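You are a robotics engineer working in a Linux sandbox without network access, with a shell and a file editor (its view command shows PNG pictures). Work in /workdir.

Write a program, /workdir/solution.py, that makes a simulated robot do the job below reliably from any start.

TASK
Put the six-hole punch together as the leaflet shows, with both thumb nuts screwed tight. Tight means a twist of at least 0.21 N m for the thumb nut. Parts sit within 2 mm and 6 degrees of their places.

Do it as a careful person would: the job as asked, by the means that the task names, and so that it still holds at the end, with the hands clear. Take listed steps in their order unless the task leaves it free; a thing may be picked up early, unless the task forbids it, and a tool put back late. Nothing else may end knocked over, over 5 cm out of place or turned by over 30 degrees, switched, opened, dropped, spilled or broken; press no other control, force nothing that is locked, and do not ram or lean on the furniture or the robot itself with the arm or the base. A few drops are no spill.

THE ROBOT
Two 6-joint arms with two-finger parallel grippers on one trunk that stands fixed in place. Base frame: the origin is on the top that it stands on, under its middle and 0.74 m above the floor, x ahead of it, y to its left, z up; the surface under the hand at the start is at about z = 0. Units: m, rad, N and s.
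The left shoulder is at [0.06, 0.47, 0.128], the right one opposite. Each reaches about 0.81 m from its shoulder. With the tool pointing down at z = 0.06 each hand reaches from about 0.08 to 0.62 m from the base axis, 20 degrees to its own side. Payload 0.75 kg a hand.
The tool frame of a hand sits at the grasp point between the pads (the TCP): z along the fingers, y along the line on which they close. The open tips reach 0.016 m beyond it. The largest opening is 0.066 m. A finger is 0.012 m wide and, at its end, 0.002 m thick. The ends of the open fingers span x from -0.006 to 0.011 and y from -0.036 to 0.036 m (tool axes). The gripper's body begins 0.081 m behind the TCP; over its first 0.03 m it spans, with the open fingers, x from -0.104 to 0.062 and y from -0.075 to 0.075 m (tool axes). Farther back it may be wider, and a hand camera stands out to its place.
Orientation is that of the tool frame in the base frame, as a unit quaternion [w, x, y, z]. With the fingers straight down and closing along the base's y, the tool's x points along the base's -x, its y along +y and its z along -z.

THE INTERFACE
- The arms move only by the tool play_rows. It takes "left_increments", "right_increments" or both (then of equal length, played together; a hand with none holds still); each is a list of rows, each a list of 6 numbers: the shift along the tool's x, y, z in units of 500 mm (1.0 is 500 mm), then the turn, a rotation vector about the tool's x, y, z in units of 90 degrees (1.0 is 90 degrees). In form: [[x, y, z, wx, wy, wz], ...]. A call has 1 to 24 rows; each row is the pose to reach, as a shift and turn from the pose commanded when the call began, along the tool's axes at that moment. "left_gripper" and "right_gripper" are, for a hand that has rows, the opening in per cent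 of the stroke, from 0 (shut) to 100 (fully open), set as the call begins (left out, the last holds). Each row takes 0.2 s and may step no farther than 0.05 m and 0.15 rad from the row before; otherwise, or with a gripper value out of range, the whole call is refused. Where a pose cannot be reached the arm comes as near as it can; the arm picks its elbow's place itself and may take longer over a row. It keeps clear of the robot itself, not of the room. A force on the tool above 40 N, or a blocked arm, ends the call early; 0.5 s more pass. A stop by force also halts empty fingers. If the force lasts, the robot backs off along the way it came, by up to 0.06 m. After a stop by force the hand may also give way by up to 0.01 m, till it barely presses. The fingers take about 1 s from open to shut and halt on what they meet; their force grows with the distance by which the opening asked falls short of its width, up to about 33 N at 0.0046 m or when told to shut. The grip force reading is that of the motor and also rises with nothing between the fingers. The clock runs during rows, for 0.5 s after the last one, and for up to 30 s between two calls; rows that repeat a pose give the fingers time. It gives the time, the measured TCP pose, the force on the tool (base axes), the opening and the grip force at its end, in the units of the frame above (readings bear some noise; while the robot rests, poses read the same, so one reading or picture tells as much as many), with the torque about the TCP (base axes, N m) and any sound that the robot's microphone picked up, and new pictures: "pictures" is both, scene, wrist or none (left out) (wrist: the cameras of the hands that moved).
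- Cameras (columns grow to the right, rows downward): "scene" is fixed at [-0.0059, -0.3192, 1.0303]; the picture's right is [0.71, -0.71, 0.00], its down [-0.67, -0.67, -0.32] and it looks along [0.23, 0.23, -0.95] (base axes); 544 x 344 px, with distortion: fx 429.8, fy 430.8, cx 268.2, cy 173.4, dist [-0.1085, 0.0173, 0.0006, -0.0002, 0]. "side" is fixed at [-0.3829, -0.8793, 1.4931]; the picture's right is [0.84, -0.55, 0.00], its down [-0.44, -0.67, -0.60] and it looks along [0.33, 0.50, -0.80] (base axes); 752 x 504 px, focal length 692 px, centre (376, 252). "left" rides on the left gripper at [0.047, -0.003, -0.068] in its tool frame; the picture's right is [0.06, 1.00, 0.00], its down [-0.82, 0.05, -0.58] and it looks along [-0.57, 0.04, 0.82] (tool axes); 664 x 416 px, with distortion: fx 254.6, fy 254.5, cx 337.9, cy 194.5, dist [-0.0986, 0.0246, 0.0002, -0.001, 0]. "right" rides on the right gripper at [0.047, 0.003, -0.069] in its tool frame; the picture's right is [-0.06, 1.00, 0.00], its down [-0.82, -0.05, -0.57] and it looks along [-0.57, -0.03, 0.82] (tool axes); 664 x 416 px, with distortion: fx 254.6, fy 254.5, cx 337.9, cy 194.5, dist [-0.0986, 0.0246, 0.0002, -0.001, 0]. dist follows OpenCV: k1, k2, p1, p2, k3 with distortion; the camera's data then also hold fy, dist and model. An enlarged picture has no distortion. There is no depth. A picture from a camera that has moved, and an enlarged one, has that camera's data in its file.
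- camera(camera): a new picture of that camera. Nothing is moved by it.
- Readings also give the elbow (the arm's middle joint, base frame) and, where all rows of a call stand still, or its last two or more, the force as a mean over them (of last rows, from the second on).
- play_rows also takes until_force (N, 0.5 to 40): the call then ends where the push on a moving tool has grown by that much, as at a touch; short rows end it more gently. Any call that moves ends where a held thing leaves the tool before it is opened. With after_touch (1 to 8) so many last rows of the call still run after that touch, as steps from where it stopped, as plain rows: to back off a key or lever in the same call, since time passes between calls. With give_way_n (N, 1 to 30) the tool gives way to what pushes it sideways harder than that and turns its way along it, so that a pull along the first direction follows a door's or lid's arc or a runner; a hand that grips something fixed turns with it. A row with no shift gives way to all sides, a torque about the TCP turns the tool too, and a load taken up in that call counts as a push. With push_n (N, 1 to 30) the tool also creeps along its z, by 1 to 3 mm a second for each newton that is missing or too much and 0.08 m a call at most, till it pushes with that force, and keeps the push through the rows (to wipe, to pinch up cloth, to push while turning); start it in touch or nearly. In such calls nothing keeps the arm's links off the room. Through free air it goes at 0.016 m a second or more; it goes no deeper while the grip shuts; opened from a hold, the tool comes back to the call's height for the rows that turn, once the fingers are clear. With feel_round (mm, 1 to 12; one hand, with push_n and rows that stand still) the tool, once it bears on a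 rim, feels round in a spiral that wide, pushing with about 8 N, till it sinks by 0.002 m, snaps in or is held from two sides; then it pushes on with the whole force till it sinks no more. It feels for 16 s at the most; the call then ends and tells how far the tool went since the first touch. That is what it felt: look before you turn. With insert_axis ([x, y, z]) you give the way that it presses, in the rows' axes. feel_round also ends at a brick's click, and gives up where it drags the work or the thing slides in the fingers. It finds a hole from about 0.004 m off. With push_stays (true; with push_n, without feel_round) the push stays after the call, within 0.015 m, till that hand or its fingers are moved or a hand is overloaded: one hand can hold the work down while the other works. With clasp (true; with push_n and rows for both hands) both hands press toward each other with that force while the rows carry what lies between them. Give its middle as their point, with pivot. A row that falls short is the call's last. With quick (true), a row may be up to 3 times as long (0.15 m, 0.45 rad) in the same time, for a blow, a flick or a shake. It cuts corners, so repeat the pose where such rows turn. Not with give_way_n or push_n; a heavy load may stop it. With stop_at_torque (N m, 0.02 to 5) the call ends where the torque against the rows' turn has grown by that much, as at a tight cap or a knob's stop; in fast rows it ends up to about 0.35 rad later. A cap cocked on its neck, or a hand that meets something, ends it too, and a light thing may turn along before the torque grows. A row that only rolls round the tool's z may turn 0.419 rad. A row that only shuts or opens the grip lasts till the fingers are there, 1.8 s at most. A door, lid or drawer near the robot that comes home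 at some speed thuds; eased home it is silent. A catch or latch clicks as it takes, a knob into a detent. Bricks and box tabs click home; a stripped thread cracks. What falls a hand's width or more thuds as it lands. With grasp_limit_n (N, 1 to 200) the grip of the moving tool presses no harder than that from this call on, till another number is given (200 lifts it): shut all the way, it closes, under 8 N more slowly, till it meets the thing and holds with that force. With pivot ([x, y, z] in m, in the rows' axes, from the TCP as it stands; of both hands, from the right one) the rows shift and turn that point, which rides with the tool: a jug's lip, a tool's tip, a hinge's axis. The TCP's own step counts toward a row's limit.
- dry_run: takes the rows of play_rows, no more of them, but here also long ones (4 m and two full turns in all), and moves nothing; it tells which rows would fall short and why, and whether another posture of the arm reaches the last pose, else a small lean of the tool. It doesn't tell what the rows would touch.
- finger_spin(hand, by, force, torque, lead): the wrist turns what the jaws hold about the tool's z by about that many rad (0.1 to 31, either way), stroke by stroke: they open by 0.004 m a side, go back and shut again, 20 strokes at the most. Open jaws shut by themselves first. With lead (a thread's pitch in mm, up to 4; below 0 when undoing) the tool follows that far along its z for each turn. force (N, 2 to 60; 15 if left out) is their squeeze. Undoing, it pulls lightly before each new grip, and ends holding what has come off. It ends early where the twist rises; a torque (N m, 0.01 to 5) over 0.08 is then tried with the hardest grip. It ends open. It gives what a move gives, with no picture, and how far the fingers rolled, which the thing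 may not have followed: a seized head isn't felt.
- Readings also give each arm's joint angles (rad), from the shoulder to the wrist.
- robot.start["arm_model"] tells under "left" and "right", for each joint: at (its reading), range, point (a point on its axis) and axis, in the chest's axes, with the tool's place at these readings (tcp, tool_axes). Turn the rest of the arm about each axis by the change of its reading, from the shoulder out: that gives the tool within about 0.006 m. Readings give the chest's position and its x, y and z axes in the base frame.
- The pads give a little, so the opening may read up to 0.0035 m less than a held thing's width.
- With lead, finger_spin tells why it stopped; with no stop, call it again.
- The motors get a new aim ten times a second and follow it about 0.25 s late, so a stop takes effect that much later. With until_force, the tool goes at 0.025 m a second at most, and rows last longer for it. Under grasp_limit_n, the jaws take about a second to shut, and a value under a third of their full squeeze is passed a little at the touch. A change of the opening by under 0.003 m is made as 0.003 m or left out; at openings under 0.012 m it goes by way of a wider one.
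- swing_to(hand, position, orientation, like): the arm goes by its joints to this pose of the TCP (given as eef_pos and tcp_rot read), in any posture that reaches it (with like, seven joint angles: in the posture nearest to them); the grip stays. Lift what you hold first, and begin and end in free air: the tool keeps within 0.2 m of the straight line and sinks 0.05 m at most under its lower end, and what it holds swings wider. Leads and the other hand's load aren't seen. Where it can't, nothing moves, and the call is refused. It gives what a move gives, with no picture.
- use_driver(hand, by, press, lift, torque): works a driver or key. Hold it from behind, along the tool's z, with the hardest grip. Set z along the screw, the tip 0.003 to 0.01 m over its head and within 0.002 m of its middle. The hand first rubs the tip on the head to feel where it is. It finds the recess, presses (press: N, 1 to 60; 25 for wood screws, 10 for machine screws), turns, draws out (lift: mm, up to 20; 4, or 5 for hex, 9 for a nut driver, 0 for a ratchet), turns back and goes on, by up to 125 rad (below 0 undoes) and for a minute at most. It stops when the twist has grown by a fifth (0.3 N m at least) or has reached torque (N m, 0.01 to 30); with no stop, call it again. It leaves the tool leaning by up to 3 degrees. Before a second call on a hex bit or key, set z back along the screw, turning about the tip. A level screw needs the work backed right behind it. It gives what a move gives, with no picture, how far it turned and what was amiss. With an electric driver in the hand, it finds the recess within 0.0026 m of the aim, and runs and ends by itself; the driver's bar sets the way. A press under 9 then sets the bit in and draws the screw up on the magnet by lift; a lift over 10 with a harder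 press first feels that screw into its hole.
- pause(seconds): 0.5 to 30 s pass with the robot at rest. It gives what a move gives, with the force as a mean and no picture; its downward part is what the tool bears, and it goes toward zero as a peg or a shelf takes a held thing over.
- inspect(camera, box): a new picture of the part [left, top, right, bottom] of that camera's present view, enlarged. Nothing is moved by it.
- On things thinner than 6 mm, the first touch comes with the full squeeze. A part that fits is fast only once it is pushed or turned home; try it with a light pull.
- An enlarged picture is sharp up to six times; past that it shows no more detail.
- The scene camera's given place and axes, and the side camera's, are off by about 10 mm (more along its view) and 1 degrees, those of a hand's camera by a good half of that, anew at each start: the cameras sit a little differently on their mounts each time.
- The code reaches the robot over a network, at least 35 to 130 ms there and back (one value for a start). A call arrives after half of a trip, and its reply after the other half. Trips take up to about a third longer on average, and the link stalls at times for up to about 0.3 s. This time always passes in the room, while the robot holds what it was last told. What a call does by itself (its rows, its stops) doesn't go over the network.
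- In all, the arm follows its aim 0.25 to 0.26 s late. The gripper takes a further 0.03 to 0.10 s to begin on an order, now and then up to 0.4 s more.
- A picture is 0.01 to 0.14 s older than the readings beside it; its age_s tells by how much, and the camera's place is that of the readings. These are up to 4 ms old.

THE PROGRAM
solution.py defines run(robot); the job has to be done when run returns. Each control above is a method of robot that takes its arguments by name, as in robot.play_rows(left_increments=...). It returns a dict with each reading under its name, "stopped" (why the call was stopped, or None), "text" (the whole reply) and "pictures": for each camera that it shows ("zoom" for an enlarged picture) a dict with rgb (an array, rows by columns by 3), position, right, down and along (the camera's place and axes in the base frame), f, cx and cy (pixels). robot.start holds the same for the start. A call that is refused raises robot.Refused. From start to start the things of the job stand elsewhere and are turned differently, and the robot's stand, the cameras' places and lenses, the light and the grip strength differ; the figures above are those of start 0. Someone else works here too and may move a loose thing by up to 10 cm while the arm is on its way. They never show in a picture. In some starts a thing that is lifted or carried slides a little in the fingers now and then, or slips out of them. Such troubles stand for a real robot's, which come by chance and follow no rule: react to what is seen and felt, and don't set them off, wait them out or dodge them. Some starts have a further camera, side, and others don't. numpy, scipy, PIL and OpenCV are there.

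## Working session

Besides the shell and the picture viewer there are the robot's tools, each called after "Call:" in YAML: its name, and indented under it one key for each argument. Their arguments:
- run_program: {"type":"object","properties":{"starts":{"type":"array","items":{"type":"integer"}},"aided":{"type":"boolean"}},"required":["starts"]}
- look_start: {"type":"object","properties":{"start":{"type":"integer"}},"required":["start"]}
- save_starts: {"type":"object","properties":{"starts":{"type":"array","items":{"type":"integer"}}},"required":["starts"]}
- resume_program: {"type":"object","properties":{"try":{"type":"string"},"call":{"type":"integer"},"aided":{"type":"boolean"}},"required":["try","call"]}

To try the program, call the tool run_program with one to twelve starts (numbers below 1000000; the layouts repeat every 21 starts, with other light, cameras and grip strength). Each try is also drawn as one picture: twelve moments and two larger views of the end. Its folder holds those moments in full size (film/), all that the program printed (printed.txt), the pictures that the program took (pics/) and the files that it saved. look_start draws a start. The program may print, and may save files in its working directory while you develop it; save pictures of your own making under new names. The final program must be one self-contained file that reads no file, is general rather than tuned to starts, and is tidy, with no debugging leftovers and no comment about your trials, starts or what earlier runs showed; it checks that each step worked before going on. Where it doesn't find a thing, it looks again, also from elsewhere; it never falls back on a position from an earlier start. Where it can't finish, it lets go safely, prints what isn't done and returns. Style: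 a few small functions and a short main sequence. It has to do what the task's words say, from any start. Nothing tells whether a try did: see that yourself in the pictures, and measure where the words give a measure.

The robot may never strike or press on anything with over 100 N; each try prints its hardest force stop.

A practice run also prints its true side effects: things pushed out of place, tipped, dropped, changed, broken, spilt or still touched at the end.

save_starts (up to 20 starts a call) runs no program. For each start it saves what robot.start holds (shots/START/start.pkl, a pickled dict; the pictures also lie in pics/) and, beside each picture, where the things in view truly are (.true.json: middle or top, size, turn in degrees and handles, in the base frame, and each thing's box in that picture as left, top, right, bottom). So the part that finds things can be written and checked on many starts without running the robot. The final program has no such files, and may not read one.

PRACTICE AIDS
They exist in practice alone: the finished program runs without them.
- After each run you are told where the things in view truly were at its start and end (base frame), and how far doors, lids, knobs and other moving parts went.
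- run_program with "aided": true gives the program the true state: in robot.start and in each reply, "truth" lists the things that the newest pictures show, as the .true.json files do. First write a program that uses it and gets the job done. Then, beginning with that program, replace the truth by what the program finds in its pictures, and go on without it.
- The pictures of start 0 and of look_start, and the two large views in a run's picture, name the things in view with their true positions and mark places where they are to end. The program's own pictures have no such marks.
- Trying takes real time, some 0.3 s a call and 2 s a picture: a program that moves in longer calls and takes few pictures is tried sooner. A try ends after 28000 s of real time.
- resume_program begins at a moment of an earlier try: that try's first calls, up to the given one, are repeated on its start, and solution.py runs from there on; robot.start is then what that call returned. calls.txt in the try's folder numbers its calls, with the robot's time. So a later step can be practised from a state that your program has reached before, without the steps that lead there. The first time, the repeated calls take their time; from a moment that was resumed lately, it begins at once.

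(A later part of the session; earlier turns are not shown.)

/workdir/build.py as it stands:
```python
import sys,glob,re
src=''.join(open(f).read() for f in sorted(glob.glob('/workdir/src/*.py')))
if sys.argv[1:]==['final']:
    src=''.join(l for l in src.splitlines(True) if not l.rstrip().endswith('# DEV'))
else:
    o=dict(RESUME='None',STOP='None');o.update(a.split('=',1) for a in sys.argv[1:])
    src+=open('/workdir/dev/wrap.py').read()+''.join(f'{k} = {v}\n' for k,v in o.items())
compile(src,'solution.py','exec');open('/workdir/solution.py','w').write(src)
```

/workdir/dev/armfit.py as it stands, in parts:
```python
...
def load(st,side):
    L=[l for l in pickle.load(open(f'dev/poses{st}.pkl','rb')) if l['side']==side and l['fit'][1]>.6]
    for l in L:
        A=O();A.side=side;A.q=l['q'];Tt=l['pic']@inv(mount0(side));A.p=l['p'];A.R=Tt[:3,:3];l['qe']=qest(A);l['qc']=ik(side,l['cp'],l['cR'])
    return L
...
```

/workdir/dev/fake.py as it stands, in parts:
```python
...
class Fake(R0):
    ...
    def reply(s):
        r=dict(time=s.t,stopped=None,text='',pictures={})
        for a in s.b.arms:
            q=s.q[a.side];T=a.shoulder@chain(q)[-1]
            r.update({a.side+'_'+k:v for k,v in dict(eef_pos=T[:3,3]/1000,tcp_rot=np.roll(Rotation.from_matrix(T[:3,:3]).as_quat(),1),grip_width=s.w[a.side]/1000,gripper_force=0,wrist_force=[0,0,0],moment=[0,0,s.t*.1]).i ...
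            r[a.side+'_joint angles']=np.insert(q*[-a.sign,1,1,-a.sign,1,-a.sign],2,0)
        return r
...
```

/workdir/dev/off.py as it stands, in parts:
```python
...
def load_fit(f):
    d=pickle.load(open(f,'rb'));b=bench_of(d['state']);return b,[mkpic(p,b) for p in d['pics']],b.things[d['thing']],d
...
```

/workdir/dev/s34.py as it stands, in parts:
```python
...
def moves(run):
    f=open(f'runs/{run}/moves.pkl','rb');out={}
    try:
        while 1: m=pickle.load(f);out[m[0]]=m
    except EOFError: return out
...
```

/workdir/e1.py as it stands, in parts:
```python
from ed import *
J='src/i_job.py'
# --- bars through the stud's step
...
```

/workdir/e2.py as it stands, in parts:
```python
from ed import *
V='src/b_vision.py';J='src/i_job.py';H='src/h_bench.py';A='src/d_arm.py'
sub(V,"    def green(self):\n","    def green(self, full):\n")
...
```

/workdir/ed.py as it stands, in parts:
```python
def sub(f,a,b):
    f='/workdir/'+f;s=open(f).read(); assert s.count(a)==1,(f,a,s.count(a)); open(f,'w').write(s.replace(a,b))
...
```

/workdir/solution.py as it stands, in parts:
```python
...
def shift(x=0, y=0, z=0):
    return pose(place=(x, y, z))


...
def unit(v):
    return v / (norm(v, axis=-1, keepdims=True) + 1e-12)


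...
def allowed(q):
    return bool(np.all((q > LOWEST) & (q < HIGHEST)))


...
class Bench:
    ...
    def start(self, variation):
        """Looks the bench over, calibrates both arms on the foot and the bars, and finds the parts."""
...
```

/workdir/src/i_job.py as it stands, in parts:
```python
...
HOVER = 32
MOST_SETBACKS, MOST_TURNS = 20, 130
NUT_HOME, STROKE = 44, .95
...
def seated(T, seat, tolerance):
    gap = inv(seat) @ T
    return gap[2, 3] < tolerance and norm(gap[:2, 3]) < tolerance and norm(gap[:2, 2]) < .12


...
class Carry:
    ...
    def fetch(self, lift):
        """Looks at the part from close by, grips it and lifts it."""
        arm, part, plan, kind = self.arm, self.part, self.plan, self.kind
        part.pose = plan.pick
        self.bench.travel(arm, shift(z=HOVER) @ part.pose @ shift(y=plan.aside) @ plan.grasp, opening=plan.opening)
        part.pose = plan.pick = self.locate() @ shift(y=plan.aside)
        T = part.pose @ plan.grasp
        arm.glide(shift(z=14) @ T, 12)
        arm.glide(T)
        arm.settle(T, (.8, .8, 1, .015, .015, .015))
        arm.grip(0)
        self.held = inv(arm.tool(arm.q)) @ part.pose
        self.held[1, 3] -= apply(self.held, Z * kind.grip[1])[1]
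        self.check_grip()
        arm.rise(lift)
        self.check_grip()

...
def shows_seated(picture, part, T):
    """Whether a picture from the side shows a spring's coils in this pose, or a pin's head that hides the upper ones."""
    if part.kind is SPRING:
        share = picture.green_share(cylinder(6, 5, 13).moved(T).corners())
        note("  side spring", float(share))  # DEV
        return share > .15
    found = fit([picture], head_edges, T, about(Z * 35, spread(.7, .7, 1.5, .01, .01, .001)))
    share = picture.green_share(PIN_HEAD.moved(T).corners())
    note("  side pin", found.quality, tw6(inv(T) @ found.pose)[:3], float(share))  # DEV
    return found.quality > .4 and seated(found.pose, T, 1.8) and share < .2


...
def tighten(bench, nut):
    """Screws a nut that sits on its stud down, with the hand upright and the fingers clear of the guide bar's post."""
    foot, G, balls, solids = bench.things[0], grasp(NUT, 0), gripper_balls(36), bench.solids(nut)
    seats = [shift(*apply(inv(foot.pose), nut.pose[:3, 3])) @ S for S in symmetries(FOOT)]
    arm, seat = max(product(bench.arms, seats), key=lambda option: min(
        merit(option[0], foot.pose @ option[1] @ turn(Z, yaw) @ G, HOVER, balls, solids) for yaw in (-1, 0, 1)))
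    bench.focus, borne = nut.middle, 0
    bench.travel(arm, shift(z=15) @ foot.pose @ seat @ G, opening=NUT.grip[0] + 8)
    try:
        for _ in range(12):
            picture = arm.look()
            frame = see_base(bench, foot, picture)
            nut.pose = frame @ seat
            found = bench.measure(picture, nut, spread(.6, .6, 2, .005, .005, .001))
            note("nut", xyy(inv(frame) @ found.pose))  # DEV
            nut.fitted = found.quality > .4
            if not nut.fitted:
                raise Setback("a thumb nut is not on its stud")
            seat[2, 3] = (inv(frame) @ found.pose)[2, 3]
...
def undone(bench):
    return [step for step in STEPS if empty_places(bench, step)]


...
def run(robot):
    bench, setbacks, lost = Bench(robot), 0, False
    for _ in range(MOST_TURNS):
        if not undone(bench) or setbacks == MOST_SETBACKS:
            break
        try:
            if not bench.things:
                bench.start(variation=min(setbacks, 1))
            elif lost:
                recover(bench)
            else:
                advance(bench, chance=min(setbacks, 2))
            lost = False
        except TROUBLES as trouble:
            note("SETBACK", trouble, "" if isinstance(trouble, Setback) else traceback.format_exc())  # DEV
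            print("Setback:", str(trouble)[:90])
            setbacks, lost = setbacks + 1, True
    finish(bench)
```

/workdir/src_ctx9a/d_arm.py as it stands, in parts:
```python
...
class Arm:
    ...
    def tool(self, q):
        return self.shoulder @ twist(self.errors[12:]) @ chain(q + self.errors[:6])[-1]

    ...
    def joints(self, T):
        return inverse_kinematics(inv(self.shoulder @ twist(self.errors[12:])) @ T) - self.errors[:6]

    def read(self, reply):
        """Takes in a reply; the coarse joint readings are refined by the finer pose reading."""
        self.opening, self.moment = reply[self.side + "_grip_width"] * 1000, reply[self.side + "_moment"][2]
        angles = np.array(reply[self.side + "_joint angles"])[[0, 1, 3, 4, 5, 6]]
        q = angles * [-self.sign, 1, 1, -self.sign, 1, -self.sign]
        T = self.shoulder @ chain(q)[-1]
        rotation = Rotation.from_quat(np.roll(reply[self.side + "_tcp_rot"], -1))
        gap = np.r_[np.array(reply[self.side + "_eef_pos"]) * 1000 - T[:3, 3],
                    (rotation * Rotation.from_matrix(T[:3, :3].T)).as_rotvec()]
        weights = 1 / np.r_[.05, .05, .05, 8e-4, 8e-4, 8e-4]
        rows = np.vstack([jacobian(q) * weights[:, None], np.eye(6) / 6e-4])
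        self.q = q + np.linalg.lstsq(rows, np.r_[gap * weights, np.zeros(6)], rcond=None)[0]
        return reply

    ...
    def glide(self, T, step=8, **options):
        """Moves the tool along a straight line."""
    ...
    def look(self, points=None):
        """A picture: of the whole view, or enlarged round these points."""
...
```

```bash
cd /workdir; export OMP_NUM_THREADS=1; cat > /tmp/e.py <<'EOF'
from ed import *
f='src/i_job.py'
sub(f,'''        arm.glide(shift(z=14) @ T, 12)
''','''        arm.glide(shift(*14 * unit(Z - T[2, 1] * T[:3, 1])) @ T, 12)  # so that the pads pass on both sides of a part that leans
''')
sub(f,'MOST_SETBACKS, MOST_TURNS = 20, 130','MOST_TURNS, MOST_SECONDS = 90, 3600')
sub(f,'        for _ in range(12):\n            picture = arm.look()','        for _ in range(8):\n            picture = arm.look()')
sub(f,'''    """Whether a picture from the side shows a spring's coils in this pose, or a pin's head that hides the upper ones."""''',
'''    """Whether a picture from the side shows a spring's coils in this pose, or a pin's head that hides the upper ones.
    Such a picture shows heights well, and places along the bar less so."""''')
sub(f,'''    return found.quality > .4 and seated(found.pose, T, 1.8) and share < .2''',
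'''    *aside, above = (inv(T) @ found.pose)[:3, 3]
    return found.quality > .4 and norm(aside) < 4 and -3 < above < 1.8 and share < .2''')
sub(f,'        if not undone(bench) or setbacks == MOST_SETBACKS:','        if not undone(bench) or max(arm.time for arm in bench.arms) > MOST_SECONDS:')
f='src/d_arm.py'
sub(f,'''        self.opening, self.moment = reply''','''        self.time = reply["time"]
        self.opening, self.moment = reply''')
EOF
PYTHONPATH=. python3 /tmp/e.py; python3 build.py; python3 - <<'EOF'
import pickle
s=pickle.load(open('/workdir/shots/0/start.pkl','rb'));print(s['time'])
exec(open('/workdir/solution.py').read()); exec(open('/workdir/dev/off.py').read())
b,P,t,d=load_fit('runs/018_start61/fits/0326_thumb.pkl');T=P[0].arm.tool(P[0].q)
A=shift(*14 * unit(Z - T[2, 1] * T[:3, 1])) @ T;print('approach in tool axes',(inv(T)@A)[:3,3],'old',(inv(T)@shift(z=14)@T)[:3,3], 'reachable',allowed(P[0].arm.joints(A)))
EOF
grep -n "time" runs/019_start63/log.txt | head -3; grep -c "'time' in r" dev/wrap.py; (timeout 500 python3 dev/fake.py 009_start16 > /tmp/f16.txt 2>&1 & timeout 500 python3 dev/fake.py 009_start3 > /tmp/f3.txt 2>&1; wait); for f in /tmp/f16.txt /tmp/f3.txt; do tail -n 5 $f | cut -c1-200; done; grep -n "swing_to" dev/*.py e1.py e2.py | head -5 | cut -c1-200
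```

```text
0.0
approach in tool axes [  2.84   0.   -13.71] old [  2.41   7.45 -11.61] reachable True
1
The punch is put together.
time 1259 calls 714 cpu 57

The punch is put together.
time 1306 calls 744 cpu 51

dev/base.py:23:        r = s.take(s.robot.swing_to(hand=s.side, position=[float(x) for x in p], orientation=R2q(R), **k)); s.cp, s.cR = np.array(p, float), R
dev/fake.py:36:    def swing_to(s,hand,like,**k):
```

```bash
cd /workdir; sed -n 12,30p dev/base.py | cut -c1-220; grep -n "time" dev/wrap.py | cut -c1-200; grep -h "! swing_to" runs/01*/log.txt | head -2 | cut -c1-300; python3 - <<'EOF'
import pickle,glob
for f in sorted(glob.glob('/workdir/runs/00[1-6]*/*.pkl'))[:40]:
    try: d=pickle.load(open(f,'rb'))
    except Exception as e: continue
    if isinstance(d,list) and d: print(f,len(d),type(d[0]),str(d[0])[:160].replace('\n',' '))
EOF
```

```text
LOG = []
class Arm:
    def __init__(s, robot, side):
        s.robot, s.side = robot, side
        s.take(robot.start); s.cp, s.cR = s.p.copy(), s.R.copy()
    def take(s, r):
        s.r = r
        s.p = np.array(r[s.side + '_eef_pos']); s.R = q2R(r[s.side + '_tcp_rot'])
        s.q = np.array(r[s.side + '_joint angles']); s.f = np.array(r[s.side + '_wrist_force']); s.w = r[s.side + '_grip_width']
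        return r
    def swing(s, p, R, **k):
        r = s.take(s.robot.swing_to(hand=s.side, position=[float(x) for x in p], orientation=R2q(R), **k)); s.cp, s.cR = np.array(p, float), R
        return r
    def rows(s, poses, grip=None, **k):
        rows = [list(map(float, np.r_[s.cR.T @ (p - s.cp) / .5, lg(s.cR.T @ R) / (np.pi / 2)])) for p, R in poses]
        a = {s.side + '_increments': rows, **k}
        if grip is not None: a[s.side + '_gripper'] = grip
        r = s.take(s.robot.play_rows(**a)); s.cp, s.cR = np.array(poses[-1][0], float), poses[-1][1]
        return r
4:import pickle, time, traceback, os, sys
18:            if 'time' in r: s.__dict__['last'] = r
19:            extra = [l for l in r['text'].split('\n') if l.strip() and not l.startswith(('left', 'right', 'chest', 'time', 'stops so far')) and 'joints allow' not in l]
65:    pickle.dump(dict(state=state(b), pics=[[picdata(p) for p in l] for l in P]), open('survey.pkl', 'wb')); t = time.time(); old(b, *P)
66:    for a in b.arms: note('cal', a.side, a.errors * np.where(ERROR_SIGMAS < 1, 1000, 1), round(time.time() - t))
81:        with open('moves.pkl', 'ab') as f: pickle.dump((CALLS[0], a.side, q0, c0, [q for x, y in zip([c0, *commands], commands) for q in between(x, y, step)], a.q, a.opening, a.robot.last['time']),
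92:    t = time.time(); c = CALLS[0]; p = old(b, part, *a)
93:    if p: note('PLAN', part.kind.name, p.arm.side, 'pick', xyy(p.pick)[:4], 'pitch', round(np.degrees(np.arcsin(-p.grasp[0, 2]))), 'to', xyy(p.target)[:4].round(), 'open', p.opening, p.aside, '%.0f
105:def key(r): return '%.2f_%.4f_%.4f' % (r['time'], r['left_eef_pos'][0], r['right_eef_pos'][0])
109:    pickle.dump(state(b), open('/workdir/states/%s.pkl' % key(r), 'wb')); pickle.dump(state(b), open('state_%04d.pkl' % CALLS[0], 'wb')); note('CHECKPOINT', r['time'])
113:    if r.start['time'] == 0: return old(b, **k)
118:    if robot.start['time'] and side not in robot.start.get('pictures', {}):
/workdir/runs/003_start14/log.pkl 8 <class 'dict'> {'tag': 'foot', 'side': 'right', 'pic': {'position': array([ 0.1717, -0.1353,  0.1782]), 'right': array([ 0.0581,  0.9979, -0.0303]), 'down': array([ 0.8226, -0
/workdir/runs/004_start12/log.pkl 480 <class 'dict'> {'side': 'left', 'qc': array([-0.85543873, -0.18712205,  2.04185593,  0.        ,  1.28685877,         0.18875882]), 'q': array([ 8.570e-01, -1.620e-01,  0.000e
/workdir/runs/004_start14/log.pkl 480 <class 'dict'> {'side': 'left', 'qc': array([-0.85543873, -0.18712205,  2.04185593,  0.        ,  1.28685877,         0.18875882]), 'q': array([ 8.590e-01, -1.570e-01,  0.000e
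/workdir/runs/004_start17/log.pkl 480 <class 'dict'> {'side': 'left', 'qc': array([-0.85543873, -0.18712205,  2.04185593,  0.        ,  1.28685877,         0.18875882]), 'q': array([ 8.620e-01, -1.610e-01,  0.000e
/workdir/runs/005_start14/log.pkl 32 <class 'dict'> {'tag': 'pin', 'side': 'right', 'pic': {'position': array([ 0.2475, -0.2173,  0.1393]), 'right': array([0.0627, 0.9981, 0.0047]), 'down': array([ 0.8134, -0.053
/workdir/runs/005_start14/rec.pkl 48 <class 'dict'> {'side': 'right', 'i': 0, 'q0': array([ 7.31655277e-01, -3.17947055e-01,  2.01016039e+00, -1.91328490e-03,         1.46983322e+00,  7.29954573e-01]), 'qd': arra
```

```bash
cd /workdir; python3 - <<'EOF'
import pickle
calls={int(l.split()[0]):l.split() for l in open('runs/019_start63/calls.txt') if l[0].isdigit()}
f=open('runs/019_start63/moves.pkl','rb')
try:
    while 1:
        m=pickle.load(f)
        if calls[m[0]][3]=='swing_to': print(m[0],m[7],calls[m[0]],calls[m[0]-1])
except EOFError: pass
EOF
python3 build.py final; grep -nE "DEV|pickle|open\(|note\(|MOST_SETBACKS" solution.py; diff final_020.py solution.py; cp solution.py final_021.py
```

```text
281 561.5 ['281', '561.5', 's', 'swing_to'] ['280', '560.7', 's', 'play_rows']
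380 767.2 ['380', '767.2', 's', 'swing_to'] ['379', '766.4', 's', 'play_rows']
617a618
>         self.time = reply["time"]
1288c1289
< MOST_SETBACKS, MOST_TURNS = 20, 130
---
> MOST_TURNS, MOST_SECONDS = 90, 3600
1416c1417
<         arm.glide(shift(z=14) @ T, 12)
---
>         arm.glide(shift(*14 * unit(Z - T[2, 1] * T[:3, 1])) @ T, 12)  # so that the pads pass on both sides of a part that leans
1629c1630,1631
<     """Whether a picture from the side shows a spring's coils in this pose, or a pin's head that hides the upper ones."""
---
>     """Whether a picture from the side shows a spring's coils in this pose, or a pin's head that hides the upper ones.
>     Such a picture shows heights well, and places along the bar less so."""
1635c1637,1638
<     return found.quality > .4 and seated(found.pose, T, 1.8) and share < .2
---
>     *aside, above = (inv(T) @ found.pose)[:3, 3]
>     return found.quality > .4 and norm(aside) < 4 and -3 < above < 1.8 and share < .2
1692c1695
<         for _ in range(12):
---
>         for _ in range(8):
1760c1763
<         if not undone(bench) or setbacks == MOST_SETBACKS:
---
>         if not undone(bench) or max(arm.time for arm in bench.arms) > MOST_SECONDS:
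```

```bash
cd /workdir; cat > dev/endviews.py <<'EOF'
import sys,glob,os,cv2,numpy as np
tiles=[]
for d in sorted(glob.glob(f'runs/{sys.argv[1]}_start*'),key=lambda d:int(d.split('start')[1])):
    z=sorted(glob.glob(d+'/pics/*_zoom.png'),key=lambda f:int(os.path.basename(f).split('_')[0]))[-1]
    im=cv2.resize(cv2.imread(z),(531,333),interpolation=cv2.INTER_AREA)[50:290].copy()
    cv2.putText(im,d.split('start')[1]+' '+os.path.basename(z)[:-4],(3,14),0,.5,(0,255,255),1,cv2.LINE_AA);tiles.append(im)
tiles+=[0*tiles[0]]*(-len(tiles)%3)
cv2.imwrite('v/a.png',np.vstack([np.hstack(tiles[i:i+3]) for i in range(0,len(tiles),3)]))
EOF
python3 dev/endviews.py 020
```

```text
(no output)
```

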